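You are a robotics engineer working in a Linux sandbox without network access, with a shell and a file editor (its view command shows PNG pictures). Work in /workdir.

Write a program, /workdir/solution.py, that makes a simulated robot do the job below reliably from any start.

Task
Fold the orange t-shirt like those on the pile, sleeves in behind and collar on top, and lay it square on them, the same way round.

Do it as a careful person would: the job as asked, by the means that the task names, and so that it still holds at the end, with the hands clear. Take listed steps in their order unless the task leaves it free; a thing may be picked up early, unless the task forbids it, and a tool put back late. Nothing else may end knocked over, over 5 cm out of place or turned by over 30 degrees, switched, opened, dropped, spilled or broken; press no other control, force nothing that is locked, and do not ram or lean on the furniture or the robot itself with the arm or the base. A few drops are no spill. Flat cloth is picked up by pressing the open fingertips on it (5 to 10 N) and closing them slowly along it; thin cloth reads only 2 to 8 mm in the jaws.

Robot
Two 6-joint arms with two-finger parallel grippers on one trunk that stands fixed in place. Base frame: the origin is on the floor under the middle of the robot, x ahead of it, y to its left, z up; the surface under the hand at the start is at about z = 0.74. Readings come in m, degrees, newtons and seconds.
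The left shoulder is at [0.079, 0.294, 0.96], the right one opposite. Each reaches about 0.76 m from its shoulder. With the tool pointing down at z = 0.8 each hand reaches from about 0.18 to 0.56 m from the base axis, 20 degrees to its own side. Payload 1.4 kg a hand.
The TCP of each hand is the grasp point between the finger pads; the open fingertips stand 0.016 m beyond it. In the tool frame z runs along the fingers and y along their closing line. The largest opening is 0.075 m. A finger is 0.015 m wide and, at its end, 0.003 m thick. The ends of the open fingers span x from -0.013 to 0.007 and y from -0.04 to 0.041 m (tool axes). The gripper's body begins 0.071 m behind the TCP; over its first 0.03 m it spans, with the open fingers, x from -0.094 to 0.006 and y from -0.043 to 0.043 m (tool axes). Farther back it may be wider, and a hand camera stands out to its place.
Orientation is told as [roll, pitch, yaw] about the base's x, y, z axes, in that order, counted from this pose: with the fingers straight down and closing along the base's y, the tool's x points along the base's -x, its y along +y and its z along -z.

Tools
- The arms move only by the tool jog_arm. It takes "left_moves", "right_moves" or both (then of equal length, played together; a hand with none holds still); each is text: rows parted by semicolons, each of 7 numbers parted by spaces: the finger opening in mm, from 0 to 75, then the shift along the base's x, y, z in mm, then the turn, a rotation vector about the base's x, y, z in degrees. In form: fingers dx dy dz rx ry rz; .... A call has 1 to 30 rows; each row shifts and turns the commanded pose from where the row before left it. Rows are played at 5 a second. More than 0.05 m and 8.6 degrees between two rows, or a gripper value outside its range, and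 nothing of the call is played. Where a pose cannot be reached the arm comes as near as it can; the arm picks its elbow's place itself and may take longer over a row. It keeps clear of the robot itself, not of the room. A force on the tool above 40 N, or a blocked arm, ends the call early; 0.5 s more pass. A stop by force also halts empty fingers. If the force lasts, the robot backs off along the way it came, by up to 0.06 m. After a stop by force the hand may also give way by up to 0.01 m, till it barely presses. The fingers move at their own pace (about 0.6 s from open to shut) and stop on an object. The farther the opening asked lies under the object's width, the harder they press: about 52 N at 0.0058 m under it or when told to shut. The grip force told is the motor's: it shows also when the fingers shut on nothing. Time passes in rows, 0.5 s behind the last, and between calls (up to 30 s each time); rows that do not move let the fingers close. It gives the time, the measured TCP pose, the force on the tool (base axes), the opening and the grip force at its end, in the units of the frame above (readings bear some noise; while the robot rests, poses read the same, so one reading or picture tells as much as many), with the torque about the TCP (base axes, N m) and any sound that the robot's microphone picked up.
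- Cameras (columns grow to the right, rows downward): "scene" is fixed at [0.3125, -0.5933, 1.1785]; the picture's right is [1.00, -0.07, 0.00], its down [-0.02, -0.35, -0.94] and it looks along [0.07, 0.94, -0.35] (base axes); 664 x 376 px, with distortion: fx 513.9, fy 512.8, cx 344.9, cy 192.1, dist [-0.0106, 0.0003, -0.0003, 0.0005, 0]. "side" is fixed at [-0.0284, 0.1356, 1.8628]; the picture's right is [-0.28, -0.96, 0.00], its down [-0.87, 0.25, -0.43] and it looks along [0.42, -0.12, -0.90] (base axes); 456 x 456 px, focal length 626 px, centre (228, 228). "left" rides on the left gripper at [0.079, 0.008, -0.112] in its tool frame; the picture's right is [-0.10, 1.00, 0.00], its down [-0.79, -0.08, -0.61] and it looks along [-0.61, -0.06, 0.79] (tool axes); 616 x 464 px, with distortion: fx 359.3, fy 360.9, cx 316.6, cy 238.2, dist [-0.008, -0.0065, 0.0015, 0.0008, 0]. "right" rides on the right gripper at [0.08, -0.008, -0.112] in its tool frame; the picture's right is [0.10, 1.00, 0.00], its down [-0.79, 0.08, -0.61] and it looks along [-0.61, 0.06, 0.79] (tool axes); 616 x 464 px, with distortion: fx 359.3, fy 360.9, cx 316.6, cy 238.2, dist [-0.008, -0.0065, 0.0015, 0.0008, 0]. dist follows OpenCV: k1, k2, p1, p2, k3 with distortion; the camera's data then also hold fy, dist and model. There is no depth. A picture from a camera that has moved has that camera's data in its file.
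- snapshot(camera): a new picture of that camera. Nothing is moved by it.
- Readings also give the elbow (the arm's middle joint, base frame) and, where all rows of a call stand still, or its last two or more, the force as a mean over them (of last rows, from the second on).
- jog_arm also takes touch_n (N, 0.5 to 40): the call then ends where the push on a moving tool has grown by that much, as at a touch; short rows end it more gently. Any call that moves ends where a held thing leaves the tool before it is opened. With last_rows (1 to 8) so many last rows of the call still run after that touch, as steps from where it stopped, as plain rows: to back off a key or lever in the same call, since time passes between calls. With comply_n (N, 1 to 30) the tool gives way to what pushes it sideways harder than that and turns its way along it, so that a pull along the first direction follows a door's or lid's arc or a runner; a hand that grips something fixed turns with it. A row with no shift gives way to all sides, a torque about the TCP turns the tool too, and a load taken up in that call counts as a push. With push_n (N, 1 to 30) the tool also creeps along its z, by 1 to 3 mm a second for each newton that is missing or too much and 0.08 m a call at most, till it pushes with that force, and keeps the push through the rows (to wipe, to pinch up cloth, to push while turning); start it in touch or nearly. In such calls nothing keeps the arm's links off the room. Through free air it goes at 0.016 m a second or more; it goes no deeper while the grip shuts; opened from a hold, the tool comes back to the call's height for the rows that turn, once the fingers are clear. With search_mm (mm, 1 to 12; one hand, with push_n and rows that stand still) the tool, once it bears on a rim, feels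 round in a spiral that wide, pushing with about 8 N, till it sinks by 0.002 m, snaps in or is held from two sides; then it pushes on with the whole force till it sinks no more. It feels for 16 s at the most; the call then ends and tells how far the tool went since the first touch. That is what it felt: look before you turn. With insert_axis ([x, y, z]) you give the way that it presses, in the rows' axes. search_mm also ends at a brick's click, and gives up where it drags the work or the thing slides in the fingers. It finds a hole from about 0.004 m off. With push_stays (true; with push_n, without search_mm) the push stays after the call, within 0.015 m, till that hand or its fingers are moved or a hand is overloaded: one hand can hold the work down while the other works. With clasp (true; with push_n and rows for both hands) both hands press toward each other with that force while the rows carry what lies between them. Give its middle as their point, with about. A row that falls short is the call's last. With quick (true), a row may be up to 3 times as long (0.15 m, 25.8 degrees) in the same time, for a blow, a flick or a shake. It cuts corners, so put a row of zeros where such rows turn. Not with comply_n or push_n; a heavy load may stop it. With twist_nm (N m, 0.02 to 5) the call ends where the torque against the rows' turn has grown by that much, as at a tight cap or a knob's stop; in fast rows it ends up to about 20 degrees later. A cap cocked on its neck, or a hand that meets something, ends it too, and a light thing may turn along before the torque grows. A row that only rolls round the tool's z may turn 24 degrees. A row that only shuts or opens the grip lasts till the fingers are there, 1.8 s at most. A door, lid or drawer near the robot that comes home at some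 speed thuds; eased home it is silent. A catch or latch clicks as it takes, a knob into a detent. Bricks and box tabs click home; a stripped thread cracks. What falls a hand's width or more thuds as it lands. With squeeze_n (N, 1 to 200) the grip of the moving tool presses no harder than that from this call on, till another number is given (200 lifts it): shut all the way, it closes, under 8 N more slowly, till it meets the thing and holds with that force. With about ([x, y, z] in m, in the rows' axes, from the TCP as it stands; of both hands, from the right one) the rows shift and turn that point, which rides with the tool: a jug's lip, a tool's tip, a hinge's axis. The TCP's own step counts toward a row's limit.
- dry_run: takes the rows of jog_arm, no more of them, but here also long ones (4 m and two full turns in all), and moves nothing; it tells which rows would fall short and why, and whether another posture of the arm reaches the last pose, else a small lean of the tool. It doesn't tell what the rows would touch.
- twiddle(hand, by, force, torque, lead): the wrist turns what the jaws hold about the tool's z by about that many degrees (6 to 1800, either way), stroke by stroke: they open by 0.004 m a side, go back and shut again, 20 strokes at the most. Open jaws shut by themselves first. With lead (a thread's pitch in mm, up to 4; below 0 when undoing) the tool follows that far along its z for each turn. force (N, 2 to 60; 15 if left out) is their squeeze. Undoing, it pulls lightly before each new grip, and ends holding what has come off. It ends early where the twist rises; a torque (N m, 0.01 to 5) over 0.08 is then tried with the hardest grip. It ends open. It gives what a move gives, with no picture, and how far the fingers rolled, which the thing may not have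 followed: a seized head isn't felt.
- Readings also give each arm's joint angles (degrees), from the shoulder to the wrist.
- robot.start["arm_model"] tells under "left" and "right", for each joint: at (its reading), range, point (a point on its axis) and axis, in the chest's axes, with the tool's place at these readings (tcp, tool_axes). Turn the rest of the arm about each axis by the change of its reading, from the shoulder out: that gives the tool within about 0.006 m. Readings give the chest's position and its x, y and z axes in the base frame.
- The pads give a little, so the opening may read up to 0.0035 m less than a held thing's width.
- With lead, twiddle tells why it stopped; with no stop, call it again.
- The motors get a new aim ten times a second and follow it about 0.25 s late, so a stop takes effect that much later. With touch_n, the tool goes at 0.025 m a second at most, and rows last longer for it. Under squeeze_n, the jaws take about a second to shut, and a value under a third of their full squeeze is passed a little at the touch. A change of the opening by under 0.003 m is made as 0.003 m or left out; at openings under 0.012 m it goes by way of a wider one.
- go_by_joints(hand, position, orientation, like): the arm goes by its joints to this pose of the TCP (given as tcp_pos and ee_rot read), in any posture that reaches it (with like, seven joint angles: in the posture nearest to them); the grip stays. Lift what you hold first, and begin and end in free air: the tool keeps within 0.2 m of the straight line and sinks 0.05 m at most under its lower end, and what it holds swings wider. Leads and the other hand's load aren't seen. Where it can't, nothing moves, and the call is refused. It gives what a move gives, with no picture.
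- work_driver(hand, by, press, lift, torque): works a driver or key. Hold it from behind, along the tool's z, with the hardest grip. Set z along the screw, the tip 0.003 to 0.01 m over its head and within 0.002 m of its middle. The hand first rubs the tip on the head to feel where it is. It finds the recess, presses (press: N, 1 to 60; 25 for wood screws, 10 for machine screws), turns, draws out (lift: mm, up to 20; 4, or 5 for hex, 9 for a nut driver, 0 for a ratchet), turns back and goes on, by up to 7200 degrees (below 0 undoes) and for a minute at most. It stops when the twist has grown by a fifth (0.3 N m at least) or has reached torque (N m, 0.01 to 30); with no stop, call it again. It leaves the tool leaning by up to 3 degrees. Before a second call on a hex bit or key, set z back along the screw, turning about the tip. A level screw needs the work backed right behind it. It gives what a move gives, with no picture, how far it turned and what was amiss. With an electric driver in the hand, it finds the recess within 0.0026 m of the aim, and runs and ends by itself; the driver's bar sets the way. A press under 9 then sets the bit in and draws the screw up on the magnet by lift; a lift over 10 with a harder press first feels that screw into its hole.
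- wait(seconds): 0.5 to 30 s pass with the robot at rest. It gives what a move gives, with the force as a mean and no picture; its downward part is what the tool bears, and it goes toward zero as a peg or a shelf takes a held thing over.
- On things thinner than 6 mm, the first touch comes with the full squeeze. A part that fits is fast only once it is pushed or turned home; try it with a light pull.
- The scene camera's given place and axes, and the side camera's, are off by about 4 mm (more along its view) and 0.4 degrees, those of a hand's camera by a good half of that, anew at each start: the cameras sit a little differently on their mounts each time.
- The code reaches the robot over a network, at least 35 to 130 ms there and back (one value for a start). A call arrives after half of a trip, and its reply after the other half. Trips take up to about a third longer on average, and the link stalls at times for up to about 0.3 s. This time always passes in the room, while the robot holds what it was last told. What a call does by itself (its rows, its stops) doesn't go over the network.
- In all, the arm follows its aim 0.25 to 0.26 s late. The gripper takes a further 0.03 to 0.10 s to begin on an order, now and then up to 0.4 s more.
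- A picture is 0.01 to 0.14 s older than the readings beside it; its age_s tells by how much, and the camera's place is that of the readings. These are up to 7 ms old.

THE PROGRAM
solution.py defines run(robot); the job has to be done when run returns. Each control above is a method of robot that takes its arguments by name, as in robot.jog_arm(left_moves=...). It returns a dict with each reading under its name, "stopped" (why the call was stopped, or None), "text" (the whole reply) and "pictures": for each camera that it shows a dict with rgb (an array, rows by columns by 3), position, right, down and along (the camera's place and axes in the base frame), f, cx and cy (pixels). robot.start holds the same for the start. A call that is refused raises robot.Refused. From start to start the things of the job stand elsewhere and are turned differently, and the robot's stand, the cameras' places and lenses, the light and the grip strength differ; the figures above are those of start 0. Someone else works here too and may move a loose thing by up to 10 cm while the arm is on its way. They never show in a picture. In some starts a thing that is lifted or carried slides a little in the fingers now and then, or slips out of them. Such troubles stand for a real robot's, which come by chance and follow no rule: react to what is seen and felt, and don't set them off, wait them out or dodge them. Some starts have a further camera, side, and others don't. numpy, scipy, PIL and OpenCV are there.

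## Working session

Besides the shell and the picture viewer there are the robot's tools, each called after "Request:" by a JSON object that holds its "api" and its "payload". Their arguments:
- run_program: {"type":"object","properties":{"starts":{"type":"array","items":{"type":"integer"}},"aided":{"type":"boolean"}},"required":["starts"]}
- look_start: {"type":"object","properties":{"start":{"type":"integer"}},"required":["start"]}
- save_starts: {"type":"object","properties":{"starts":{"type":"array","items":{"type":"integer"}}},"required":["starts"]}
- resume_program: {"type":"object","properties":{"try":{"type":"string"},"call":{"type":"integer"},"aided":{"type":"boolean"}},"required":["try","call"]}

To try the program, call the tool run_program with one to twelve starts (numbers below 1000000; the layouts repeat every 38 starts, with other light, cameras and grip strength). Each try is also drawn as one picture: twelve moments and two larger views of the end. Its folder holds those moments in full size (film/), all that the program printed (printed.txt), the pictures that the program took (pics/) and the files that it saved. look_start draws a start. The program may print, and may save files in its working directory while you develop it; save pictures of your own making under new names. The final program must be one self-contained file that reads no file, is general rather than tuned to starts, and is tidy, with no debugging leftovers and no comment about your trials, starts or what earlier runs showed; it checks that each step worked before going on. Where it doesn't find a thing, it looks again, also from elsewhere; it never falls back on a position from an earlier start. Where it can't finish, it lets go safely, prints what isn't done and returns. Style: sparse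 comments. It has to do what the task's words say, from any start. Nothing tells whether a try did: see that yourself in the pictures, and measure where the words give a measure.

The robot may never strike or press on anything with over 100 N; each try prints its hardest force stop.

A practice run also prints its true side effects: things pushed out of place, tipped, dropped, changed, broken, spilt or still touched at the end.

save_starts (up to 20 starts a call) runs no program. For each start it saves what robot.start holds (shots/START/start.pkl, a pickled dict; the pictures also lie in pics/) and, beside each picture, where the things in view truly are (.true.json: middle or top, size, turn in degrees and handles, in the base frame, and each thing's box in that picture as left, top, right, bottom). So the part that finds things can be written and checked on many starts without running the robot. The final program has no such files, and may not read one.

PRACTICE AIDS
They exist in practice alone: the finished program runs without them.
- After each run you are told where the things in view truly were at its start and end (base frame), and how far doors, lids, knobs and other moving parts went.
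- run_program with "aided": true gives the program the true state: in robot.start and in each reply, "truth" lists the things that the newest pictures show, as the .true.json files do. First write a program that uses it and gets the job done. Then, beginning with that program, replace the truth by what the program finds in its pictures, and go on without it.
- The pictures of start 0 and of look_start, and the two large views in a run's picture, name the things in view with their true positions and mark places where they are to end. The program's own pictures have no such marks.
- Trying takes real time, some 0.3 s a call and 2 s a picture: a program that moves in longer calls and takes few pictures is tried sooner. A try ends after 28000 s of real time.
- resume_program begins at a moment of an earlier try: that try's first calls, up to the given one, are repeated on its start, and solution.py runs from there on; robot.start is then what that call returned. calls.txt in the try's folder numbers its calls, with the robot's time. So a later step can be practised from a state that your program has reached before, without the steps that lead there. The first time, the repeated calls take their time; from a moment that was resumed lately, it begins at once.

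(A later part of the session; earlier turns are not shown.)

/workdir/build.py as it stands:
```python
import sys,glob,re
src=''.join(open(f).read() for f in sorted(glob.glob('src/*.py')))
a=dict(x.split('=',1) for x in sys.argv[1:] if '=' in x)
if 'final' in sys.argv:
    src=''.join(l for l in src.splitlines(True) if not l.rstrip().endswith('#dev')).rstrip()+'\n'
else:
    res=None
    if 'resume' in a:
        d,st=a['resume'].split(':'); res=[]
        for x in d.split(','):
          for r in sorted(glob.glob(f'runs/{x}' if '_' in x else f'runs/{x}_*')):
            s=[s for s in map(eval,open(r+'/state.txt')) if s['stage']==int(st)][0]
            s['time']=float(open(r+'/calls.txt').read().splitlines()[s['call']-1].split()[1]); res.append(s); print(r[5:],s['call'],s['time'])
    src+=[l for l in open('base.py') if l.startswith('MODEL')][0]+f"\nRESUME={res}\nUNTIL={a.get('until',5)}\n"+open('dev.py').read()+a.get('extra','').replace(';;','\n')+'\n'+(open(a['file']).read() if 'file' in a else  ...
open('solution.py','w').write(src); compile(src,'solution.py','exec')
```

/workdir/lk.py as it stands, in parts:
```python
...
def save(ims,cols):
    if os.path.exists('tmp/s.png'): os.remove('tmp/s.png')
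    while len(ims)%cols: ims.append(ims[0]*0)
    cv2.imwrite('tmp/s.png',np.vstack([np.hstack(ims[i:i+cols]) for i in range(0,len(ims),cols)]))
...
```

```bash
cd /workdir && sed -n 316,560p final_095.py
```

```text
    mask = (to_cloth < np.minimum(to_ground, 0.06 / cell)).astype(np.uint8)
    rim = frame.local(pile.at(*(PILE.outline * 1.15).T))
    cv2.fillPoly(mask, [np.round((rim[:, ::-1] + 0.32) / cell).astype(np.int32)], 0)
    mask = cv2.morphologyEx(mask, cv2.MORPH_OPEN, np.ones((3, 3)))
    count, patches = cv2.connectedComponents(mask)
    central = np.bincount(patches[np.hypot(u, v) < 0.16], minlength=count + 1)[1:]
    if central.max() * cell ** 2 < 0.01:
        return None
    patch = (patches == central.argmax() + 1).astype(np.uint8)
    cv2.drawContours(patch, cv2.findContours(patch, cv2.RETR_EXTERNAL, cv2.CHAIN_APPROX_NONE)[0], -1, 1, -1)
    return frame.at(u[patch > 0], v[patch > 0])


def box(points, yaw):
    """The frame at the middle of the smallest rectangle round the points, and its length and width."""
    def limits(angle):
        return np.percentile(Frame(np.zeros(3), angle).local(points), [1.5, 98.5], axis=0)

    yaw = min(yaw + np.arange(-45, 45, 0.5), key=lambda angle: np.ptp(limits(angle), axis=0).prod())
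    return Frame(Frame(np.zeros(3), yaw).at(*limits(yaw).mean(0)), yaw), np.ptp(limits(yaw), axis=0) / 0.97


def outermost(points, direction):
    reach = points @ direction
    found = points[reach > reach.max() - 0.003].mean(0)
    return found + direction * (reach.max() - found @ direction)


def table_edge(views, hem):
    """The x of the table's near edge: the first long, straight drop in brightness before the hem."""
    xs, ys = np.arange(hem, 0.12, -0.002), np.arange(-0.28, 0.29, 0.01)
    steps = np.zeros(len(xs) - 6)
    for view in views:
        shade = np.log(cv2.GaussianBlur(view.rgb, (0, 0), 1).astype(np.float32) + 8)
        for slope in np.arange(-0.042, 0.043, 0.014):
            points = Frame(np.zeros(3), 0).at(xs[:, None] + slope * ys, ys + 0 * xs[:, None])
            label, level = view.sample(view.label, points), view.sample(shade, points)
            usable = (label[:-6] < -0.9) & (label[6:] < 0.1) & (level[6:].min(2) > 2)
            change = (level[1:-5] - level[5:-1]).mean(2)
            for row in np.flatnonzero(usable.sum(1) >= 15):
                steps[row] = max(steps[row], np.percentile(change[row, usable[row]], 25))
    found = np.flatnonzero(steps > 0.06)
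    return max(xs[found[0] + 5], hem - 0.075) if len(found) else hem - 0.02


class Arm:
    """An arm's readings, the pose that it was last told, and what it can reach.

    Its wrist is skewed against the readings. Poses are true ones, except for `reading` and `command`.
    """

    def __init__(self, name, side, start):
        self.name, self.side = name, side
        self.skew, self.doubt = np.zeros(3), 3.0
        model, chest = start['arm_model'][name], np.array(start['chest position'])
        points, axes, roll = model['point'] + chest, np.array(model['tool_axes']).T, np.array(model['axis'][6])
        wrist = points[6] + roll * ((points[5] - points[6]) @ roll)
        tip = model['tcp'] + chest + axes @ FINGERTIPS
        self.base = raised(points[0], 0)
        self.shoulder = np.array([np.linalg.norm(flat(points[1] - points[0])), points[1, 2]])
        self.links = np.linalg.norm([points[3] - points[1], points[4] - points[3], wrist - points[4]], axis=1)
        self.to_wrist = axes.T @ (wrist - tip)
        zero = np.r_[np.array(model['at'])[[1, 3, 4]] - self.joints(tip, axes)[0][:3], 90, 0]
        self.ranges = np.array(model['range'])[[1, 3, 4, 5, 6]] - zero[:, None]
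        self.read(start)
        self.command = self.reading

    def read(self, reply):
        axes = Rotation.from_euler('xyz', reply[f'{self.name}_ee_rot'], degrees=True).as_matrix() @ FINGERS_DOWN
        self.reading = Pose(reply[f'{self.name}_tcp_pos'] + axes @ FINGERTIPS, axes, reply[f'{self.name}_width'])

    def error(self, reading, skew):
        """The hand's true shift and turn from a reading. An upright hand straight ahead has no shift."""
        fingers, level = reading.axes[:, 2], toward(self.bearing(reading.tip) + 90)
        hinges = np.array([level, unit(np.cross(level, fingers)), fingers])
        shift = np.radians(skew[0]) * WRIST_LEVER * (np.cross(level, fingers) + toward(0))
        return shift, Rotation.from_rotvec(skew @ hinges, degrees=True).as_matrix()

    def actual(self, reading):
        shift, swing = self.error(reading, self.skew)
        return Pose(reading.tip + shift, swing @ reading.axes, reading.opening)

    def told(self, pose):
        """The reading at which the hand truly has a pose."""
        reading = pose
        for _ in range(3):
            shift, swing = self.error(reading, self.skew)
            reading = Pose(pose.tip - shift, swing.T @ pose.axes, pose.opening)
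        return reading

    @property
    def tip(self):
        return self.actual(self.reading).tip

    @property
    def aim(self):
        return self.actual(self.command)

    def holds(self, least=0.0007):
        return least < self.reading.opening < 0.016

    def radius(self, point):
        return np.linalg.norm(flat(point - self.base), axis=-1)

    def bearing(self, point):
        return heading_of(point - self.base)

    def joints(self, tip, axes):
        """The five outer joints' angles for a pose, and how much the arm could still stretch."""
        wrist, fingers = tip + axes @ self.to_wrist, axes[:, 2]
        outward = unit(flat(wrist - self.base))
        across = np.cross(UP, outward)
        link = unit(fingers - across * (fingers @ across))
        knuckle = wrist - self.links[2] * link
        span = np.array([(knuckle - self.base) @ outward, knuckle[2]]) - self.shoulder
        upper, fore, length = *self.links[:2], np.linalg.norm(span)
        lift = np.arctan2(*span) - np.arccos(np.clip((upper**2 + length**2 - fore**2) / (2 * upper * length), -1, 1))
        elbow = np.arccos(np.clip((length**2 - upper**2 - fore**2) / (2 * upper * fore), -1, 1))
        pitch = np.arctan2(link @ outward, link[2]) % (2 * np.pi) - lift - elbow
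        level = np.cross(np.cross(link, across), fingers)
        level *= np.sign(level @ across)
        roll = np.arctan2(np.cross(level, axes[:, 1]) @ fingers, level @ axes[:, 1])
        return np.degrees([lift, elbow, pitch, np.arcsin(fingers @ across), roll]), upper + fore - length

    def cramped(self, reading):
        """Whether the hand's camera would meet the arm's base, which is taken for a cone."""
        camera = reading.tip + reading.axes @ CAMERA
        return self.radius(camera) + 0.3 * (camera[2] - TABLE) < CAMERA_ROOM

    def reaches(self, pose):
        reading = self.told(pose)
        angles, stretch = self.joints(reading.tip, reading.axes)
        free = np.abs(angles - self.ranges.mean(1)) < np.ptp(self.ranges, axis=1) / 2 - 4
        clear = max(pose.tip[2] - TABLE, 0) + pose.axes[2] @ CAMERA > 0.028
        return stretch > 0.017 and free.all() and clear and not self.cramped(reading)

    def pose(self, tip, axes, opening, about=None):
        """A pose within reach: leaned (about an axis, if that will do), and falling short if need be."""
        outward = toward(self.bearing(tip))
        if self.cramped(self.told(Pose(tip, axes, opening))):
            outward, about = -outward, None
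        level = np.cross(outward, UP)
        for short in np.arange(0, 0.2, 0.004):
            for axis in ([] if about is None or short else [about * np.copysign(1, about @ level)]) + [level]:
                for angle in np.arange(0, 56, 1.5):
                    pose = Pose(tip - short * outward, turn(axis, angle) @ axes, opening)
                    if self.reaches(pose):
                        return pose
        return Pose(tip, axes, opening)

    def sink(self, point):
        """How far under a surface the fingertips have to be sent to press with about 7 N."""
        return np.clip(0.14 * self.radius(point) ** 2, 0.006, 0.0224)

    def row(self, command):
        last, self.command = self.command, command
        shift = command.tip - last.tip - (command.axes - last.axes) @ FINGERTIPS
        swing = Rotation.from_matrix(command.axes @ last.axes.T).as_rotvec(degrees=True)
        return ' '.join(f'{value:.3f}' for value in (np.clip(command.opening * 1000, 0, 75), *shift * 1000, *swing))


def between(first, second, share):
    return Pose(first.tip + (second.tip - first.tip) * share, blend(first.axes, second.axes, share),
                first.opening + (second.opening - first.opening) * share)


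def rows_between(first, second, step):
    angle = np.degrees(Rotation.from_matrix(second.axes @ first.axes.T).magnitude())
    return max(1, int(np.ceil(max(np.linalg.norm(second.tip - first.tip) / step, angle / 8))))


class Rig:
    """Both arms and the cameras."""

    def __init__(self, robot):
        self.robot = robot
        self.arms = self.right, self.left = Arm('right', -1, robot.start), Arm('left', 1, robot.start)
        self.fixed_cameras = [name for name in robot.start['pictures'] if name not in ('left', 'right')]

    def play(self, paths, step=0.045):
        """Lead arms through lists of poses, in step. False if the robot stopped short."""
        rows = {arm: [arm.command] for arm in paths}
        for poses in zip(*(map(arm.told, path) for arm, path in paths.items())):
            count = max(rows_between(rows[arm][-1], pose, step) for arm, pose in zip(paths, poses))
            for arm, pose in zip(paths, poses):
                rows[arm] += [between(rows[arm][-1], pose, share) for share in shares(count)]
        for first in range(1, max(map(len, rows.values())), 30):
            reply = self.robot.jog_arm(**{f'{arm.name}_moves': '; '.join(map(arm.row, rows[arm][first:first + 30]))
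                                          for arm in paths})
            for arm in self.arms:
                arm.read(reply)
            if reply['stopped']:
                for arm in paths:
                    arm.command = arm.reading._replace(opening=arm.command.opening)
                return False
            # A row that falls short ends the call, and the command stays that far short of it.
            missed = re.findall(r'(left|right) hand out of reach.*?row (\d+).*?short by ([\d.]+) m', reply['text'])
            if missed:
                row, short = first + int(missed[0][1]) - 1, {name: float(length) for name, _, length in missed}
                for arm in paths:
                    before, target = rows[arm][row - 1:row + 1]
                    share = short.get(arm.name, 0) / max(np.linalg.norm(target.tip - before.tip), 1e-3)
                    arm.command = between(target, before, min(share, 1))
                return False
        return True

    def go(self, poses, step=0.045):
        return self.play({arm: [pose, pose] for arm, pose in poses.items()}, step)

    def travel(self, poses, height=0.09):
        """Go to poses through free air, at a height at least, and never turning the wrist the long way."""
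        paths = {}
        for arm, pose in poses.items():
            start, end = (p._replace(tip=raised(p.tip, max(p.tip[2] - TABLE, height))) for p in (arm.aim, pose))
            middle = between(start, end, 0.5)
            if rows_between(start, end, 1) > 12:
                middle = middle._replace(axes=upright(arm.bearing(middle.tip)))
            start, middle, end = (arm.pose(*p) for p in (start, middle, end))
            paths[arm] = [start, middle, end, pose]
        if not (self.play(paths) or self.go(poses)):
            raise Trouble('an arm could not get where it had to go')

    def settle(self, tips, tolerance=0.002):
        """Work the fingertips to their places, in x and y, against the joints' friction."""
        for gain in (1, 0.8, 0.6, 0.5):
            errors = {arm: flat(tip - arm.tip) for arm, tip in tips.items()}
            poses = {arm: [arm.aim._replace(tip=arm.aim.tip + gain * error.clip(-0.02, 0.02))]
                     for arm, error in errors.items() if np.linalg.norm(error) > tolerance}
            if not poses or not self.play(poses, 0.012):
                break

    def look(self, arm):
        reply = self.robot.snapshot(camera=arm.name)
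        return View(reply['pictures'][arm.name], arm)

    def look_round(self):
        return [View(self.robot.snapshot(camera=name)['pictures'][name]) for name in self.fixed_cameras]

    def park(self, *arms):
        self.travel({arm: arm.pose(np.array([0.32, arm.side * 0.36, TABLE + 0.19]), upright(-arm.side * 30), 0)
                     for arm in arms})

    def make_room(self, arm):
        self.park(self.left if arm is self.right else self.right)
```

```bash
cd /workdir && sed -n 560,782p final_095.py
```

```text
    def survey(self, middle):
        """Both hands' views of the table round a point, from its left and its right."""
        above, aside = raised(middle, 0.19), np.array([0.05, 0.22, 0])
        self.travel({arm: arm.pose(above + arm.side * aside, upright(-arm.side * 82), 0) for arm in self.arms})
        return [self.look(arm) for arm in self.arms]

    def overlook(self, point, heading, height):
        """The right hand's view from above a point."""
        self.travel({self.right: self.right.pose(raised(point, height), upright(heading), 0.075)}, 0.12)
        return self.look(self.right)


def across(arm, point, out):
    """Upright tool axes that close along a direction, with the wrist turned least."""
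    bearing = arm.bearing(point)
    return upright(bearing + wrapped(heading_of(out) + 90 - bearing, 180))


def pinch(rig, arm, edge, out, grip, pile, axes=None, inset=np.zeros(3)):
    """Pinch up the cloth at a corner: one finger pins it, the other lands beside it and sweeps the edge up.

    Gives the point held, or None if the corner isn't there or can't be got hold of.
    An edge on the pile has no outline to look for, and gets one try only, since a miss pushes the pile.
    """
    axes = across(arm, edge, out) if axes is None else axes
    sought = unit(out - unit(inset)) if inset.any() else out
    level = edge[2] - TABLE
    tries = [(0, 0, 0.001)] if level > 0.01 else [(0, 0, 0.0017), (-3, 0.003, 0.0013), (3, 0.006, 0.001)]
    for tilt, deeper, firm in tries:
        span = grip.depth + deeper + grip.gap
        to_middle = inset + out * (grip.gap - span / 2)
        sink, spare = arm.sink(edge + to_middle), 0.006 * toward(arm.bearing(edge))

        def hover():
            low = arm.pose(edge + to_middle + spare - sink * UP, pointed(axes, -out, grip.tilt + tilt), 0, out)
            tip, leaned, _ = arm.pose(raised(low.tip, level + 0.05), low.axes, 0, out)
            return Pose(tip - spare, leaned, span / np.linalg.norm(flat(leaned[:, 1])))

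        rig.travel({arm: hover()}, level + 0.05)
        if level < 0.01:
            seen = rig.look(arm).corner(edge, sought, grip.thickness, pile)
            if seen is None:
                return None
            edge = seen
        middle, leaned, opening = hover()
        rise = abs(leaned[2, 1]) * opening / 2
        rig.go({arm: Pose(raised(middle, level + grip.thickness + 0.007 + rise), leaned, opening)}, 0.02)
        rig.settle({arm: middle})
        # Leaning fingers would jam if they were sent straight down.
        pressed = raised(arm.aim.tip - 0.5 * sink * leaned[:, 2], level - sink)
        rig.go({arm: Pose(pressed + UP * rise, leaned, opening)}, 0.005)
        closing = np.r_[np.arange(opening - 0.004, 0.011, -0.004) / opening, 0, 0, 0, 0]
        rig.play({arm: [Pose(pressed - out * span / 2 * (1 - share) + UP * rise * share, leaned, opening * share)
                        for share in closing]})
        if arm.holds(firm):
            held = raised(middle - out * span / 2, level)
            rig.play({arm: [Pose(held, leaned, 0)]})
            return held
        rig.play({arm: [arm.aim._replace(opening=opening), Pose(raised(pressed, level + 0.02), leaned, opening)]})
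    return None


def let_go(rig, *arms):
    rig.play({arm: [arm.aim._replace(opening=0.024)] * 3 for arm in arms})
    rig.go({arm: arm.pose(arm.aim.tip + UP * 0.06, arm.aim.axes, 0.024) for arm in arms}, 0.02)


def ease_off(rig, *arms):
    """Take the load off pressing hands, so that they drag nothing along, and lift them."""
    rig.play({arm: [arm.aim._replace(tip=arm.tip), arm.pose(arm.tip + UP * 0.06, arm.aim.axes, arm.aim.opening)]
              for arm in arms}, 0.02)


def progress(arm, path):
    return np.argmin([np.linalg.norm(pose.tip - arm.tip) for pose in path])


def carry(rig, paths):
    """Carry pinched cloth. If that fails, a hand that still holds it lays it back, and False is given."""
    rig.play({arm: path + path[-1:] for arm, path in paths.items()})
    if all(arm.holds() and np.linalg.norm(path[-1].tip - arm.tip) < 0.04 for arm, path in paths.items()):
        return True
    for arm, path in paths.items():
        if arm.holds():
            rig.play({arm: path[progress(arm, path)::-1]})
    let_go(rig, *paths)
    return False


def arc(start, end, heights, count):
    """Points that take cloth over its fold, through heights that are spread evenly along the way."""
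    stages = np.linspace(0, 1, len(heights))
    return [(share, start + (end - start) * share + UP * np.interp(share, stages, heights)) for share in shares(count)]


def lay_in(rig, arm, held, end, out, axes, lean, count, release):
    """Carry a pinched corner inward over its fold, leaning the hand as it goes, and let go of it there."""
    def pose(tip, angle, opening=0):
        leaned = pointed(axes, out, angle)
        return arm.pose(tip, leaned, opening, leaned[:, 1])

    stages = np.linspace(0, 1, count + 1)
    heights = 0.38 * np.linalg.norm(end - held) * bow(stages) + release[0][1] * stages
    if carry(rig, {arm: [pose(tip, (lean + 5) * share - 5) for share, tip in arc(held, end, heights, count)]}):
        rig.play({arm: [pose(end - out * onward + UP * height, angle, opening)
                        for onward, height, angle, opening in release]})


def lay_shoulder(arm, onward, way):
    """Poses that carry a held shoulder onward, let go of it and stroke it flat, keeping off the trunk."""
    end = raised(arm.aim.tip + onward * way, 0)
    stroke = way * np.clip(end[0] - TRUNK, 0, 0.032)
    return [Pose(end + stroke * share + UP * height, arm.aim.axes, opening)
            for share, height, opening in SHOULDER_RELEASE]


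def press_spots(rig, shirt, goal):
    """Where the hands can slide the shirt from with the least cloth ahead of them or beside them to wrinkle."""
    cloth = np.array(list(product(np.arange(0.01, 0.45, 0.02), np.arange(-0.25, 0.26, 0.02))))
    cloth = cloth[outside(cloth, SHIRT.outline) < 0]
    motion = shirt.local(goal.at(*cloth.T)) - cloth

    def cost(pair):
        first, run = pair[0], pair[1] - pair[0]
        offset = cloth - first - np.outer(np.clip((cloth - first) @ run / (run @ run), 0, 1), run)
        ahead, beside = (offset * motion).sum(1), (offset * motion[:, ::-1]) @ [1, -1]
        places = [(arm, frame.at(*spot)) for arm, spot in zip(rig.arms, pair) for frame in (shirt, goal)]
        strain = sum(max(0, arm.radius(place) - 0.57, (abs(arm.bearing(place)) - 51) / 100) for arm, place in places)
        return (np.maximum(ahead, 0) + 0.5 * abs(beside)).mean() + 0.1 * strain

    spots = np.array(list(product((0.08, 0.31), (0.04, 0.12))))
    pairs = [(right, left) for right in spots * [1, -1] for left in spots
             if left[1] - right[1] > 0.1 and np.linalg.norm(left - right) > 0.2]
    return dict(zip(rig.arms, min(pairs, key=cost)))


def drag(rig, shirt, goal):
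    """Slide the flat shirt under both hands' open fingers, unless it has been moved meanwhile."""
    spots = press_spots(rig, shirt, goal)

    def pose(arm, share, height=None):
        spin = (goal.yaw - shirt.yaw) * share
        frame = Frame(shirt.at(0.2, 0) * (1 - share) + goal.at(0.2, 0) * share, shirt.yaw + spin)
        tip = frame.at(*((spots[arm] - [0.2, 0]) * (1 + 0.03 * share)))
        axes = upright(np.clip(arm.bearing(shirt.at(*spots[arm])), -25, 25) + spin)
        return arm.pose(raised(tip, -arm.sink(tip) if height is None else height), axes, 0.07, axes[:, 1])

    rig.travel({arm: pose(arm, 0, 0.06) for arm in rig.arms})
    seen, quality = match([rig.look(arm) for arm in rig.arms], SHIRT, shirt)
    if quality < 0.6 or seen.gap(shirt)[0] > 0.03:
        return
    rig.go({arm: pose(arm, 0, 0.018) for arm in rig.arms}, 0.03)
    rig.play({arm: [pose(arm, 0)] for arm in rig.arms}, 0.005)
    ends = {arm: arm.tip + pose(arm, 1).tip - arm.aim.tip for arm in rig.arms}
    if rig.play({arm: [pose(arm, share) for share in (*shares(4), 1)] for arm in rig.arms}, 0.012):
        rig.settle(ends, 0.006)
    ease_off(rig, *rig.arms)


def shove(rig, arm, start, goal, spin=0):
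    """Slide folded cloth under one hand's open fingers, and spin it on the way."""
    def pose(share, height):
        axes = upright(arm.bearing(goal) + spin * (share - 0.5))
        return arm.pose(start + (goal - start) * share + UP * height, axes, 0.075, axes[:, 1])

    count = int(max(np.linalg.norm(goal - start) / 0.012, abs(spin) / 5)) + 1
    sink = arm.sink((start + goal) / 2)
    rig.make_room(arm)
    rig.travel({arm: pose(0, 0.08)})
    rig.go({arm: pose(0, 0.03)}, 0.03)
    end = arm.tip + goal - start
    rig.play({arm: [pose(0, -sink)]}, 0.005)
    if rig.play({arm: [pose(share, -sink) for share in (*shares(count), 1)]}):
        rig.settle({arm: end}, 0.005)
    ease_off(rig, arm)


def put_down(rig, arm, axes, way):
    end = arm.aim.tip
    rig.play({arm: [arm.pose(end + way * onward + UP * height, pointed(axes, -way, lean), opening)
                    for onward, height, lean, opening in PACKET_RELEASE]})


def draw_back(rig, arm, packet, goal, pile):
    """Pull a packet on the pile by the point of its fold that both shifts and turns it to its goal.

    False if there is no room for a finger before the fold, or the fold wasn't got hold of.
    """
    shift, spin = packet.local(goal.origin), 0.6 * wrapped(goal.yaw - packet.yaw)
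    lever, gyration = HALF_LENGTH - PACKET_GRIP.depth, 0.085
    aside = (lever * shift[1] + gyration ** 2 * np.radians(spin)) / max(-shift[0], 0.008)
    edge = packet.at(-HALF_LENGTH, np.clip(aside, -0.065, 0.065), PILE_TOP)
    room = -outside(pile.local(edge[None]), PILE.outline)[0]
    if room < 0.012:
        return False
    # A finger that grazed the fold would take the upper layers only.
    held = pinch(rig, arm, edge, -packet.u, PACKET_GRIP._replace(gap=np.clip(room - 0.008, 0.008, 0.014)), pile)
    if held is None:
        return False
    pull = flat(Frame(goal.origin, packet.yaw + spin).at(*packet.local(held)) - held)
    start, axes = raised(arm.tip, PILE_TOP + 0.016), turn(UP, spin) @ across(arm, edge, -packet.u)
    end = start + pull - 0.01 * goal.u
    rig.play({arm: [arm.pose(tip, pointed(axes, goal.u, 20), 0) for tip in (start, end)]}, 0.005)
    rig.settle({arm: end}, 0.003)
    put_down(rig, arm, axes, -goal.u)
    return True


def course(arm, packet, goal):
    """The way of a hand that tows a packet by its point LEAD from the table onto the pile.

    The packet follows like a cart with its axle behind the hand, the nearer the higher the hand is.
    Gives the hand's places and headings, and where the point would come to lie if it were dropped.
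    """
    first, last = (toward(frame.yaw + heading_of(LEAD)) for frame in (packet, goal))
    start, end = packet.at(*LEAD) - TRAIL * first, goal.at(*LEAD) - TRAIL * last
    share = np.linspace(0, 1, 44)

    def plan(length, *bends):
        turns = wrapped(goal.yaw - packet.yaw) * share + 100 * np.sin(np.pi * np.outer(share, range(1, 7))) @ bends
        angles = np.radians(heading_of(first) + np.r_[turns, [turns[-1]] * 6])
        ways, steps = np.c_[np.cos(angles), np.sin(angles), 0 * angles], np.r_[0, [length / 43] * 43, [0.005] * 6]
```

View /workdir/runs/096_start22808/film.png

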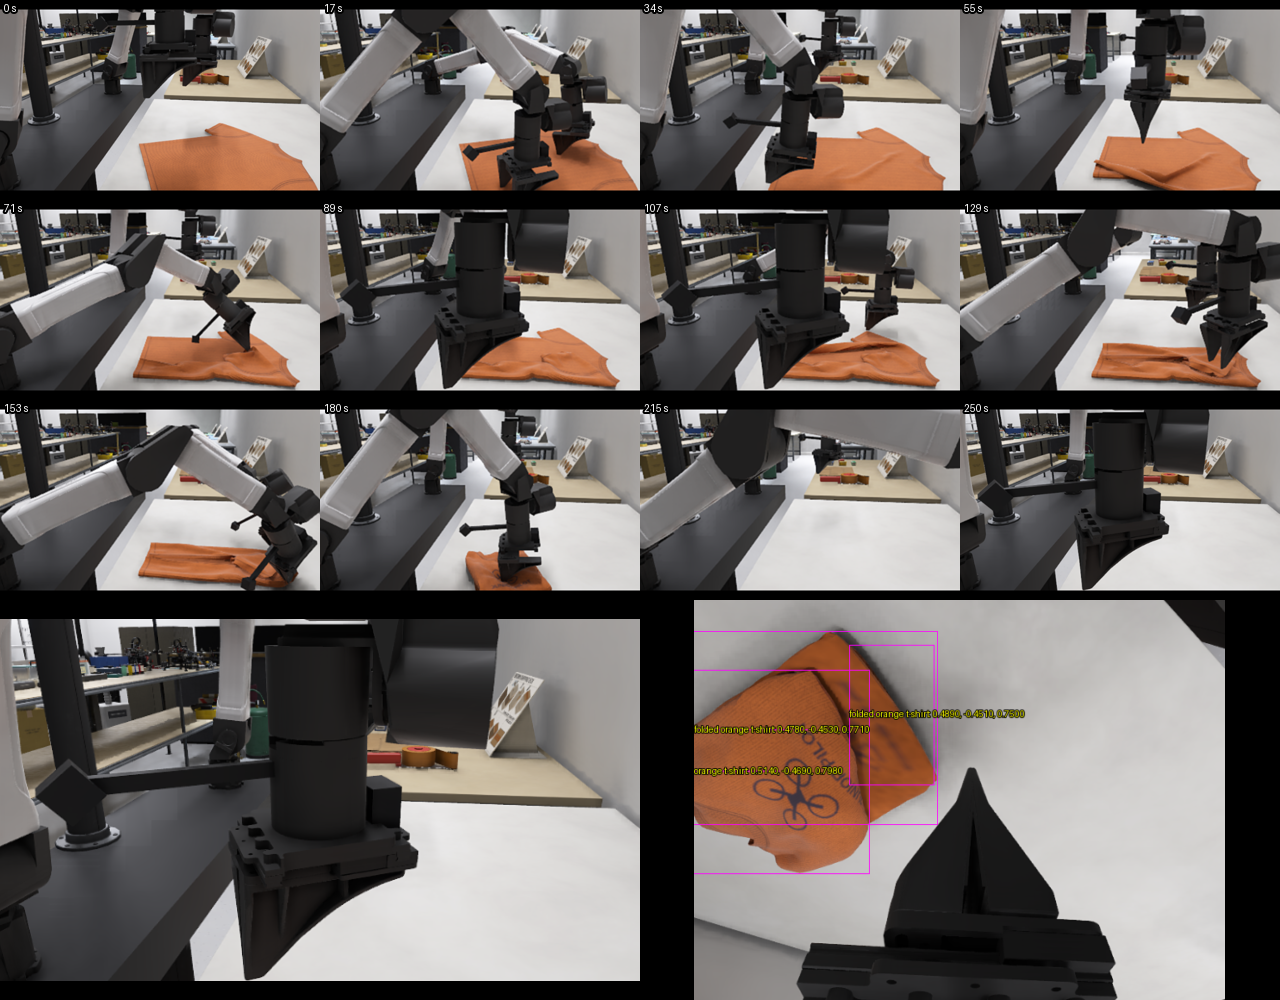

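```bash
cd /workdir && ls runs/096_start22808/pics/*.png | tail -30; tail -30 runs/096_start22808/log.txt
```

```text
runs/096_start22808/pics/073_left.png
runs/096_start22808/pics/081_right.png
runs/096_start22808/pics/082_left.png
runs/096_start22808/pics/086_left.png
runs/096_start22808/pics/092_left.png
runs/096_start22808/pics/100_right.png
runs/096_start22808/pics/101_left.png
runs/096_start22808/pics/103_right.png
runs/096_start22808/pics/104_left.png
runs/096_start22808/pics/108_right.png
runs/096_start22808/pics/116_right.png
runs/096_start22808/pics/121_left.png
runs/096_start22808/pics/125_left.png
runs/096_start22808/pics/130_right.png
runs/096_start22808/pics/131_left.png
runs/096_start22808/pics/135_right.png
runs/096_start22808/pics/136_left.png
runs/096_start22808/pics/150_right.png
runs/096_start22808/pics/151_left.png
runs/096_start22808/pics/155_right.png
runs/096_start22808/pics/157_right.png
runs/096_start22808/pics/159_right.png
runs/096_start22808/pics/164_right.png
runs/096_start22808/pics/172_right.png
runs/096_start22808/pics/176_right.png
runs/096_start22808/pics/178_right.png
runs/096_start22808/pics/180_right.png
runs/096_start22808/pics/184_right.png
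runs/096_start22808/pics/187_right.png
runs/096_start22808/pics/189_right.png
138 208.1 pinch take r [0.458 -0.109 0.740] err [9 0 9] [ 15 -12  67] F [2 0 6] w 0.0042
# goal <0.515 -0.466 -31.4>
# SHORT right [0.706 -0.308 0.900] 0.004
# SHORT right [0.710 -0.325 0.900] 0.004
# SHORT right [0.712 -0.342 0.900] 0.008
# SHORT right [0.713 -0.359 0.900] 0.008
# SHORT right [0.713 -0.377 0.900] 0.008
# SHORT right [0.710 -0.394 0.900] 0.004
139 215.4 tow stack r [0.706 -0.325 0.900] err [-7 -1  1] [-16 -42  44] F [-10   1  -2] w 0.0039
140 222.0 tow stack r [0.449 -0.482 0.848] err [ 3  4 -7] [ 19   2 -79] F [ 6 -3 -1] w 0.0039
141 223.8 tow stack r [0.399 -0.494 0.798] err [ 6  4 -1] [ 20   2 -79] F [ 3 -3  0] w 0.0039
142 224.6 settle tow r [0.393 -0.497 0.798] err [ 8  3 -1] [ 20   2 -79] F [ 4 -2  0] w 0.0039
144 227.2 put_down tow r [0.364 -0.504 0.888] err [11 -5 -6] [  2  -1 -79] F [ 1 -2 -1] w 0.0264
# STAGE 4 call 144 {'centre': [0.513, -0.469, 0.798], 'corners': [[0.388, -0.473, 0.792], [0.553, -0.59, 0.797], [0.641, -0.421, 0.787], [0.506, -0.375, 0.796]], 'top_z': 0.824, 'own_corners': [[0.597, -0.529, 0.798], [0.567, -0.537, 0.796], [0.53, -0.458, 0.791], [0.523, -0.488, 0.807]], 'lies_open': 0.25, 'neck': [0.606, -0.52, 0.797]}
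145 229.8 travel overlook r [0.405 -0.412 0.950] err [ 0  0 -4] [  1   0 -33] F [-4  2 -2] w 0.075
# print 0.130 [-0.020 0.001] 0.500 0.164
147 231.4 travel overlook r [0.429 -0.368 0.950] err [-2 -2  1] [  1   0 -31] F [-7  1 -3] w 0.075
# print 0.131 [-0.020 0.005] 1.000 0.167
149 233.4 travel overlook r [0.381 -0.456 0.950] err [ 1  1 -7] [  0   1 -32] F [ 5 -2  2] w 0.075
# print 0.125 [-0.017 -0.004] 0.000 0.164
151 235.2 let_go run r [0.381 -0.456 0.950] err [ 0  1 -7] [  0   1 -32] F [ 6 -2  1] w 0.0243
151 235.2 let_go run l [0.320 0.360 0.930] err [-1  0 -1] [  2   0 -30] F [-1  0  0] w 0.024
152 236.8 go let_go r [0.381 -0.456 1.010] err [  2   0 -11] [  1  -6 -32] F [ 0 -1 -2] w 0.0243
152 236.8 go let_go l [0.320 0.360 0.990] err [ 0  0 -7] [  2   1 -30] F [-1 -1 -2] w 0.024
153 238.2 travel overlook r [0.427 -0.424 0.950] err [-6  1  0] [  0   0 -31] F [-5  1 -2] w 0.075
155 241.3 travel inspect r [0.401 -0.535 0.910] err [2 2 8] [-1 -1 32] F [1 0 2] w 0.075
157 245.9 travel inspect r [0.506 -0.342 0.910] err [ -2  -1 -10] [ -2   1 -96] F [ 8 -2  2] w 0.075
# END {'name': 'orange t-shirt', 'centre': [0.514, -0.469, 0.798], 'corners': [[0.378, -0.481, 0.791], [0.553, -0.59, 0.798], [0.641, -0.42, 0.781], [0.507, -0.375, 0.796]], 'top_z': 0.825, 'own_corners': [[0.598, -0.529, 0.797], [0.567, -0.537, 0.795], [0.531, -0.457, 0.791], [0.524, -0.487, 0.807]], 'lies_open': 0.25, 'neck': [0.607, -0.52, 0.796]} {'name': 'folded orange t-shirt', 'centre': [0.478, -0.453, 0.771], 'size': [0.189, 0.229, 0.021], 'yaw': -117.0, 'tilt': 0, 'foot_top_z': [0.761, 0.782]}
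159 250.2 travel park r [0.320 -0.360 0.930] err [ 1 -2 -1] [ 1  0 25] F [ 4 -1  2] w 0.0
159 250.2 travel park l [0.320 0.360 0.930] err [-1 -1  2] [  2   0 -30] F [2 1 2] w 0.0
```

```bash
cd /workdir && python3 -c "
from PIL import Image
fs=['150_right','151_left','164_right','172_right','176_right','184_right','187_right','189_right']
im=Image.new('RGB',(4*462,2*348))
for i,f in enumerate(fs):
    im.paste(Image.open(f'runs/096_start22808/pics/{f}.png').resize((462,348)),((i%4)*462,(i//4)*348))
im.save('tmp/s.png')"; grep -n "" runs/096_start22808/log.txt | sed -n '150,215p' | cut -c1-220
```

```text
150:# SHORT right [0.713 -0.359 0.900] 0.008
151:# SHORT right [0.713 -0.377 0.900] 0.008
152:# SHORT right [0.710 -0.394 0.900] 0.004
153:139 215.4 tow stack r [0.706 -0.325 0.900] err [-7 -1  1] [-16 -42  44] F [-10   1  -2] w 0.0039
154:140 222.0 tow stack r [0.449 -0.482 0.848] err [ 3  4 -7] [ 19   2 -79] F [ 6 -3 -1] w 0.0039
155:141 223.8 tow stack r [0.399 -0.494 0.798] err [ 6  4 -1] [ 20   2 -79] F [ 3 -3  0] w 0.0039
156:142 224.6 settle tow r [0.393 -0.497 0.798] err [ 8  3 -1] [ 20   2 -79] F [ 4 -2  0] w 0.0039
157:144 227.2 put_down tow r [0.364 -0.504 0.888] err [11 -5 -6] [  2  -1 -79] F [ 1 -2 -1] w 0.0264
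158:# STAGE 4 call 144 {'centre': [0.513, -0.469, 0.798], 'corners': [[0.388, -0.473, 0.792], [0.553, -0.59, 0.797], [0.641, -0.421, 0.787], [0.506, -0.375, 0.796]], 'top_z': 0.824, 'own_corners': [[0.597, -0.529, 0.798]
159:145 229.8 travel overlook r [0.405 -0.412 0.950] err [ 0  0 -4] [  1   0 -33] F [-4  2 -2] w 0.075
160:# print 0.130 [-0.020 0.001] 0.500 0.164
161:147 231.4 travel overlook r [0.429 -0.368 0.950] err [-2 -2  1] [  1   0 -31] F [-7  1 -3] w 0.075
162:# print 0.131 [-0.020 0.005] 1.000 0.167
163:149 233.4 travel overlook r [0.381 -0.456 0.950] err [ 1  1 -7] [  0   1 -32] F [ 5 -2  2] w 0.075
164:# print 0.125 [-0.017 -0.004] 0.000 0.164
165:151 235.2 let_go run r [0.381 -0.456 0.950] err [ 0  1 -7] [  0   1 -32] F [ 6 -2  1] w 0.0243
166:151 235.2 let_go run l [0.320 0.360 0.930] err [-1  0 -1] [  2   0 -30] F [-1  0  0] w 0.024
167:152 236.8 go let_go r [0.381 -0.456 1.010] err [  2   0 -11] [  1  -6 -32] F [ 0 -1 -2] w 0.0243
168:152 236.8 go let_go l [0.320 0.360 0.990] err [ 0  0 -7] [  2   1 -30] F [-1 -1 -2] w 0.024
169:153 238.2 travel overlook r [0.427 -0.424 0.950] err [-6  1  0] [  0   0 -31] F [-5  1 -2] w 0.075
170:155 241.3 travel inspect r [0.401 -0.535 0.910] err [2 2 8] [-1 -1 32] F [1 0 2] w 0.075
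171:157 245.9 travel inspect r [0.506 -0.342 0.910] err [ -2  -1 -10] [ -2   1 -96] F [ 8 -2  2] w 0.075
172:# END {'name': 'orange t-shirt', 'centre': [0.514, -0.469, 0.798], 'corners': [[0.378, -0.481, 0.791], [0.553, -0.59, 0.798], [0.641, -0.42, 0.781], [0.507, -0.375, 0.796]], 'top_z': 0.825, 'own_corners': [[0.598, -0
173:159 250.2 travel park r [0.320 -0.360 0.930] err [ 1 -2 -1] [ 1  0 25] F [ 4 -1  2] w 0.0
174:159 250.2 travel park l [0.320 0.360 0.930] err [-1 -1  2] [  2   0 -30] F [2 1 2] w 0.0
```

View /workdir/tmp/s.png

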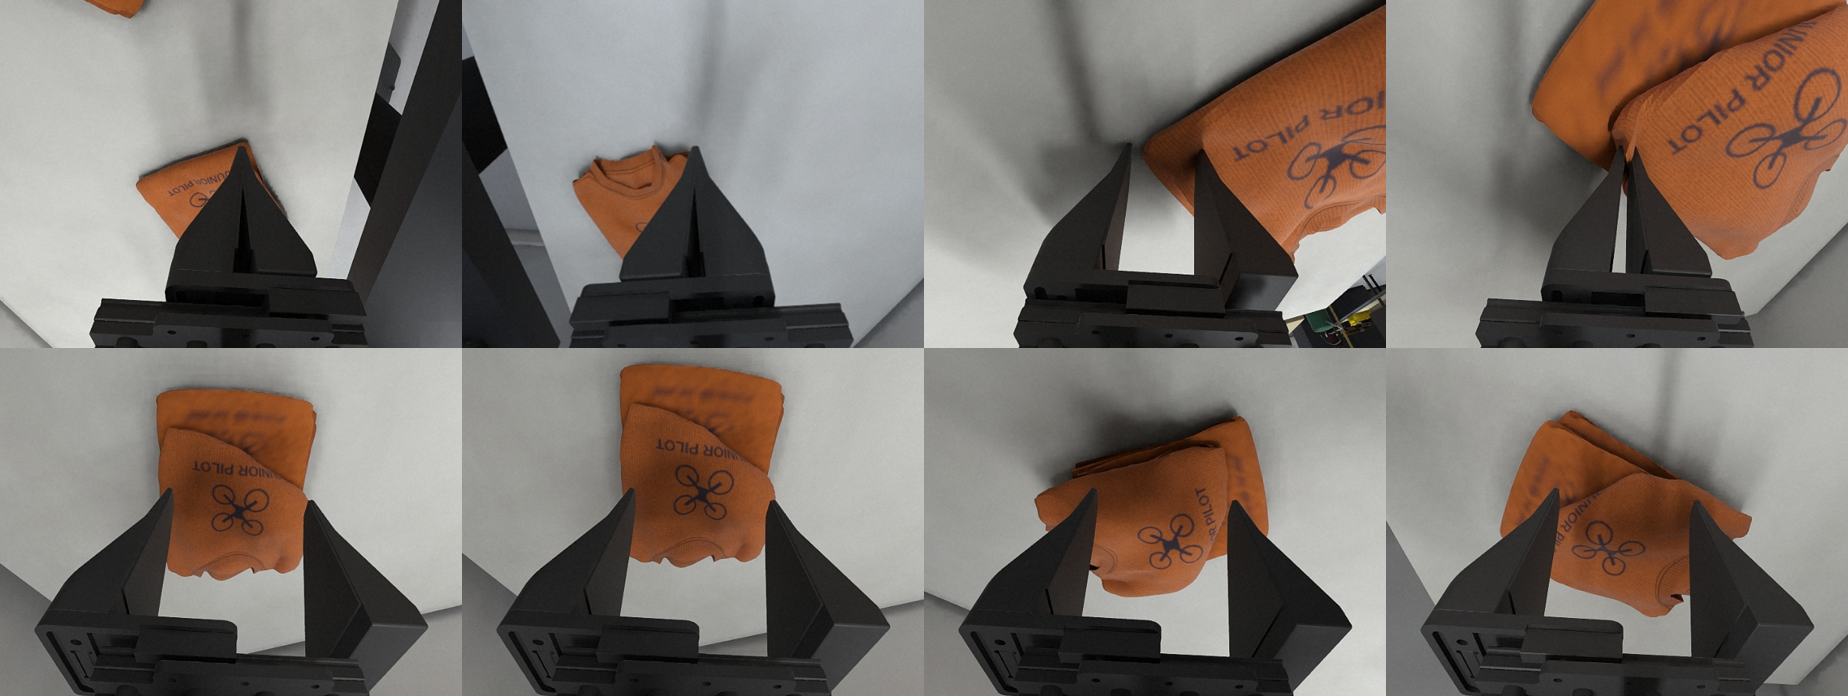

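```bash
cd /workdir && cp src_095/* src/ && python3 build.py final && cmp solution.py final_095.py && echo same
```

```text
same
```

Request:
{"api": "run_program", "payload": {"starts": [28500,28502,28503,28504,28505,28506,28507,28508,28509,28510,28511,28512]}}

```text
start 28500: the program ran to its end; ended at 266 s after 160 calls; force stops 0; side effects: none; picture: runs/097_start28500/film.png
truly, at the start (base frame, m): orange t-shirt middle [0.538, 0.072, 0.742], its own corners (two of the hem, then the upper outer ends) [[0.327, -0.12, 0.742], [0.289, 0.211, 0.742], [0.624, 0.335, 0.743], [0.68, -0.166, 0.743]], the middle of its top edge [0.74, 0.094, 0.742], 100% lying open; folded orange t-shirt middle [0.42, -0.393, 0.771], turned -118.0 degrees; folded orange t-shirt middle [0.428, -0.39, 0.75], turned -120.0 degrees
truly, at the end (base frame, m): orange t-shirt middle [0.419, -0.391, 0.794], its own corners (two of the hem, then the upper outer ends) [[0.509, -0.43, 0.791], [0.489, -0.45, 0.791], [0.446, -0.413, 0.786], [0.421, -0.407, 0.809]], the middle of its top edge [0.518, -0.431, 0.793], 28% lying open; folded orange t-shirt middle [0.421, -0.394, 0.771], turned -118.0 degrees; folded orange t-shirt middle [0.43, -0.391, 0.75], turned -120.0 degrees

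start 28502: the program ran to its end; ended at 267 s after 156 calls; force stops 0; side effects: none; picture: runs/097_start28502/film.png
truly, at the start (base frame, m): orange t-shirt middle [0.523, -0.023, 0.742], its own corners (two of the hem, then the upper outer ends) [[0.297, -0.196, 0.742], [0.287, 0.137, 0.742], [0.63, 0.233, 0.743], [0.645, -0.272, 0.743]], the middle of its top edge [0.726, -0.017, 0.742], 100% lying open; folded orange t-shirt middle [0.468, -0.493, 0.771], turned -95.0 degrees; folded orange t-shirt middle [0.478, -0.494, 0.75], turned -98.0 degrees
truly, at the end (base frame, m): orange t-shirt middle [0.466, -0.491, 0.793], its own corners (two of the hem, then the upper outer ends) [[0.563, -0.489, 0.79], [0.557, -0.52, 0.79], [0.499, -0.454, 0.79], [0.489, -0.527, 0.795]], the middle of its top edge [0.568, -0.505, 0.79], 27% lying open; folded orange t-shirt middle [0.472, -0.493, 0.771], turned -95.0 degrees; folded orange t-shirt middle [0.481, -0.495, 0.75], turned -98.0 degrees

start 28503: the program ran to its end; ended at 255 s after 154 calls; force stops 0; side effects: none; picture: runs/097_start28503/film.png
truly, at the start (base frame, m): orange t-shirt middle [0.431, -0.034, 0.742], its own corners (two of the hem, then the upper outer ends) [[0.189, -0.185, 0.742], [0.211, 0.147, 0.742], [0.563, 0.21, 0.743], [0.528, -0.294, 0.743]], the middle of its top edge [0.633, -0.048, 0.742], 100% lying open; folded orange t-shirt middle [0.403, -0.506, 0.771], turned -88.0 degrees; folded orange t-shirt middle [0.413, -0.502, 0.75], turned -91.0 degrees
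truly, at the end (base frame, m): orange t-shirt middle [0.398, -0.507, 0.794], its own corners (two of the hem, then the upper outer ends) [[0.483, -0.496, 0.791], [0.483, -0.528, 0.791], [0.44, -0.497, 0.787], [0.421, -0.516, 0.796]], the middle of its top edge [0.51, -0.501, 0.783], 29% lying open; folded orange t-shirt middle [0.405, -0.506, 0.771], turned -88.0 degrees; folded orange t-shirt middle [0.415, -0.502, 0.75], turned -91.0 degrees

start 28504: the program ran to its end; ended at 241 s after 144 calls; force stops 0; side effects: none; picture: runs/097_start28504/film.png
truly, at the start (base frame, m): orange t-shirt middle [0.538, -0.002, 0.742], its own corners (two of the hem, then the upper outer ends) [[0.315, -0.179, 0.742], [0.299, 0.154, 0.742], [0.641, 0.256, 0.743], [0.665, -0.248, 0.743]], the middle of its top edge [0.741, 0.008, 0.742], 100% lying open
truly, at the end (base frame, m): orange t-shirt middle [0.446, -0.441, 0.794], its own corners (two of the hem, then the upper outer ends) [[0.534, -0.428, 0.79], [0.529, -0.465, 0.79], [0.467, -0.423, 0.786], [0.482, -0.48, 0.795]], the middle of its top edge [0.558, -0.434, 0.786], 27% lying open; folded orange t-shirt middle [0.456, -0.438, 0.771], turned -90.0 degrees; folded orange t-shirt middle [0.464, -0.435, 0.75], turned -93.0 degrees

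start 28505: the program ran to its end; ended at 240 s after 140 calls; force stops 0; side effects: none; picture: runs/097_start28505/film.png
truly, at the start (base frame, m): orange t-shirt middle [0.481, -0.034, 0.742], its own corners (two of the hem, then the upper outer ends) [[0.234, -0.175, 0.742], [0.268, 0.156, 0.742], [0.621, 0.206, 0.743], [0.569, -0.296, 0.743]], the middle of its top edge [0.683, -0.054, 0.742], 100% lying open; folded orange t-shirt middle [0.47, -0.453, 0.771], turned -89.0 degrees; folded orange t-shirt middle [0.48, -0.449, 0.75], turned -92.0 degrees
truly, at the end (base frame, m): orange t-shirt middle [0.461, -0.457, 0.793], its own corners (two of the hem, then the upper outer ends) [[0.56, -0.427, 0.79], [0.558, -0.478, 0.79], [0.47, -0.46, 0.786], [0.468, -0.474, 0.804]], the middle of its top edge [0.567, -0.457, 0.788], 29% lying open; folded orange t-shirt middle [0.472, -0.453, 0.771], turned -89.0 degrees; folded orange t-shirt middle [0.481, -0.449, 0.75], turned -92.0 degrees

start 28506: the program ran to its end; ended at 272 s after 157 calls; force stops 0; side effects: none; picture: runs/097_start28506/film.png
truly, at the start (base frame, m): orange t-shirt middle [0.546, -0.097, 0.742], its own corners (two of the hem, then the upper outer ends) [[0.371, -0.323, 0.742], [0.277, -0.003, 0.742], [0.584, 0.177, 0.743], [0.728, -0.307, 0.743]], the middle of its top edge [0.74, -0.04, 0.742], 100% lying open; folded orange t-shirt middle [0.511, -0.57, 0.771], turned -114.0 degrees; folded orange t-shirt middle [0.52, -0.565, 0.75], turned -116.0 degrees
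truly, at the end (base frame, m): orange t-shirt middle [0.495, -0.567, 0.794], its own corners (two of the hem, then the upper outer ends) [[0.597, -0.601, 0.792], [0.58, -0.631, 0.791], [0.504, -0.59, 0.79], [0.48, -0.563, 0.798]], the middle of its top edge [0.581, -0.629, 0.795], 28% lying open; folded orange t-shirt middle [0.511, -0.57, 0.771], turned -114.0 degrees; folded orange t-shirt middle [0.52, -0.565, 0.75], turned -116.0 degrees

start 28507: the program ran to its end; ended at 248 s after 146 calls; force stops 0; side effects: none; picture: runs/097_start28507/film.png
truly, at the start (base frame, m): orange t-shirt middle [0.523, -0.089, 0.742], its own corners (two of the hem, then the upper outer ends) [[0.347, -0.314, 0.742], [0.254, 0.006, 0.742], [0.563, 0.185, 0.743], [0.703, -0.3, 0.743]], the middle of its top edge [0.718, -0.033, 0.742], 100% lying open
truly, at the end (base frame, m): orange t-shirt middle [0.498, -0.564, 0.793], its own corners (two of the hem, then the upper outer ends) [[0.568, -0.532, 0.79], [0.577, -0.564, 0.79], [0.522, -0.499, 0.793], [0.554, -0.595, 0.797]], the middle of its top edge [0.612, -0.529, 0.779], 28% lying open; folded orange t-shirt middle [0.501, -0.57, 0.771], turned -75.0 degrees; folded orange t-shirt middle [0.512, -0.557, 0.75], turned -77.0 degrees

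start 28508: the program ran to its end; ended at 270 s after 153 calls; force stops 0; side effects: none; picture: runs/097_start28508/film.png
truly, at the start (base frame, m): orange t-shirt middle [0.487, 0.027, 0.742], its own corners (two of the hem, then the upper outer ends) [[0.33, -0.211, 0.742], [0.211, 0.1, 0.742], [0.503, 0.303, 0.743], [0.684, -0.168, 0.743]], the middle of its top edge [0.676, 0.1, 0.742], 100% lying open; folded orange t-shirt middle [0.48, -0.455, 0.771], turned -118.0 degrees; folded orange t-shirt middle [0.489, -0.451, 0.75], turned -121.0 degrees
truly, at the end (base frame, m): orange t-shirt middle [0.475, -0.451, 0.794], its own corners (two of the hem, then the upper outer ends) [[0.561, -0.484, 0.79], [0.539, -0.513, 0.79], [0.513, -0.44, 0.79], [0.479, -0.491, 0.795]], the middle of its top edge [0.574, -0.5, 0.785], 27% lying open; folded orange t-shirt middle [0.481, -0.456, 0.771], turned -118.0 degrees; folded orange t-shirt middle [0.489, -0.452, 0.75], turned -121.0 degrees

start 28509: the program ran to its end; ended at 265 s after 162 calls; force stops 0; side effects: none; picture: runs/097_start28509/film.png
truly, at the start (base frame, m): orange t-shirt middle [0.513, -0.02, 0.742], its own corners (two of the hem, then the upper outer ends) [[0.257, -0.146, 0.742], [0.312, 0.183, 0.742], [0.668, 0.21, 0.743], [0.584, -0.288, 0.743]], the middle of its top edge [0.713, -0.054, 0.742], 100% lying open; folded orange t-shirt middle [0.421, -0.48, 0.771], turned -71.0 degrees; folded orange t-shirt middle [0.429, -0.47, 0.75], turned -74.0 degrees
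truly, at the end (base frame, m): orange t-shirt middle [0.411, -0.484, 0.794], its own corners (two of the hem, then the upper outer ends) [[0.493, -0.443, 0.79], [0.505, -0.474, 0.79], [0.441, -0.464, 0.786], [0.433, -0.491, 0.794]], the middle of its top edge [0.516, -0.454, 0.788], 28% lying open; folded orange t-shirt middle [0.43, -0.47, 0.75], turned -74.0 degrees

start 28510: the program ran to its end; ended at 260 s after 148 calls; force stops 0; side effects: none; picture: runs/097_start28510/film.png
truly, at the start (base frame, m): orange t-shirt middle [0.503, -0.06, 0.742], its own corners (two of the hem, then the upper outer ends) [[0.246, -0.184, 0.742], [0.304, 0.144, 0.742], [0.66, 0.169, 0.743], [0.572, -0.329, 0.743]], the middle of its top edge [0.703, -0.095, 0.742], 100% lying open; folded orange t-shirt middle [0.492, -0.498, 0.771], turned -66.0 degrees; folded orange t-shirt middle [0.499, -0.492, 0.75], turned -68.0 degrees
truly, at the end (base frame, m): orange t-shirt middle [0.493, -0.503, 0.794], its own corners (two of the hem, then the upper outer ends) [[0.576, -0.457, 0.79], [0.581, -0.473, 0.791], [0.513, -0.561, 0.791], [0.543, -0.504, 0.806]], the middle of its top edge [0.585, -0.456, 0.79], 27% lying open; folded orange t-shirt middle [0.493, -0.498, 0.771], turned -66.0 degrees; folded orange t-shirt middle [0.501, -0.492, 0.75], turned -68.0 degrees

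start 28511: the program ran to its end; ended at 248 s after 146 calls; force stops 0; side effects: none; picture: runs/097_start28511/film.png
truly, at the start (base frame, m): orange t-shirt middle [0.531, 0.111, 0.742], its own corners (two of the hem, then the upper outer ends) [[0.354, -0.113, 0.742], [0.263, 0.207, 0.742], [0.572, 0.385, 0.743], [0.71, -0.101, 0.743]], the middle of its top edge [0.726, 0.166, 0.742], 100% lying open; folded orange t-shirt middle [0.474, -0.38, 0.771], turned -112.0 degrees
truly, at the end (base frame, m): orange t-shirt middle [0.474, -0.378, 0.794], its own corners (two of the hem, then the upper outer ends) [[0.559, -0.392, 0.791], [0.541, -0.407, 0.791], [0.483, -0.373, 0.786], [0.524, -0.411, 0.8]], the middle of its top edge [0.585, -0.409, 0.783], 29% lying open; folded orange t-shirt middle [0.478, -0.382, 0.771], turned -111.0 degrees; folded orange t-shirt middle [0.486, -0.378, 0.75], turned -114.0 degrees

start 28512: the program ran to its end; ended at 261 s after 156 calls; force stops 0; side effects: none; picture: runs/097_start28512/film.png
truly, at the start (base frame, m): orange t-shirt middle [0.483, -0.022, 0.742], its own corners (two of the hem, then the upper outer ends) [[0.258, -0.197, 0.742], [0.245, 0.135, 0.742], [0.588, 0.235, 0.743], [0.606, -0.269, 0.741]], the middle of its top edge [0.686, -0.014, 0.742], 100% lying open; folded orange t-shirt middle [0.491, -0.496, 0.771], turned -88.0 degrees; folded orange t-shirt middle [0.501, -0.49, 0.75], turned -90.0 degrees
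truly, at the end (base frame, m): orange t-shirt middle [0.483, -0.501, 0.794], its own corners (two of the hem, then the upper outer ends) [[0.58, -0.488, 0.795], [0.58, -0.514, 0.79], [0.525, -0.498, 0.787], [0.508, -0.537, 0.796]], the middle of its top edge [0.587, -0.491, 0.798], 27% lying open; folded orange t-shirt middle [0.492, -0.496, 0.771], turned -88.0 degrees; folded orange t-shirt middle [0.502, -0.491, 0.75], turned -90.0 degrees
```

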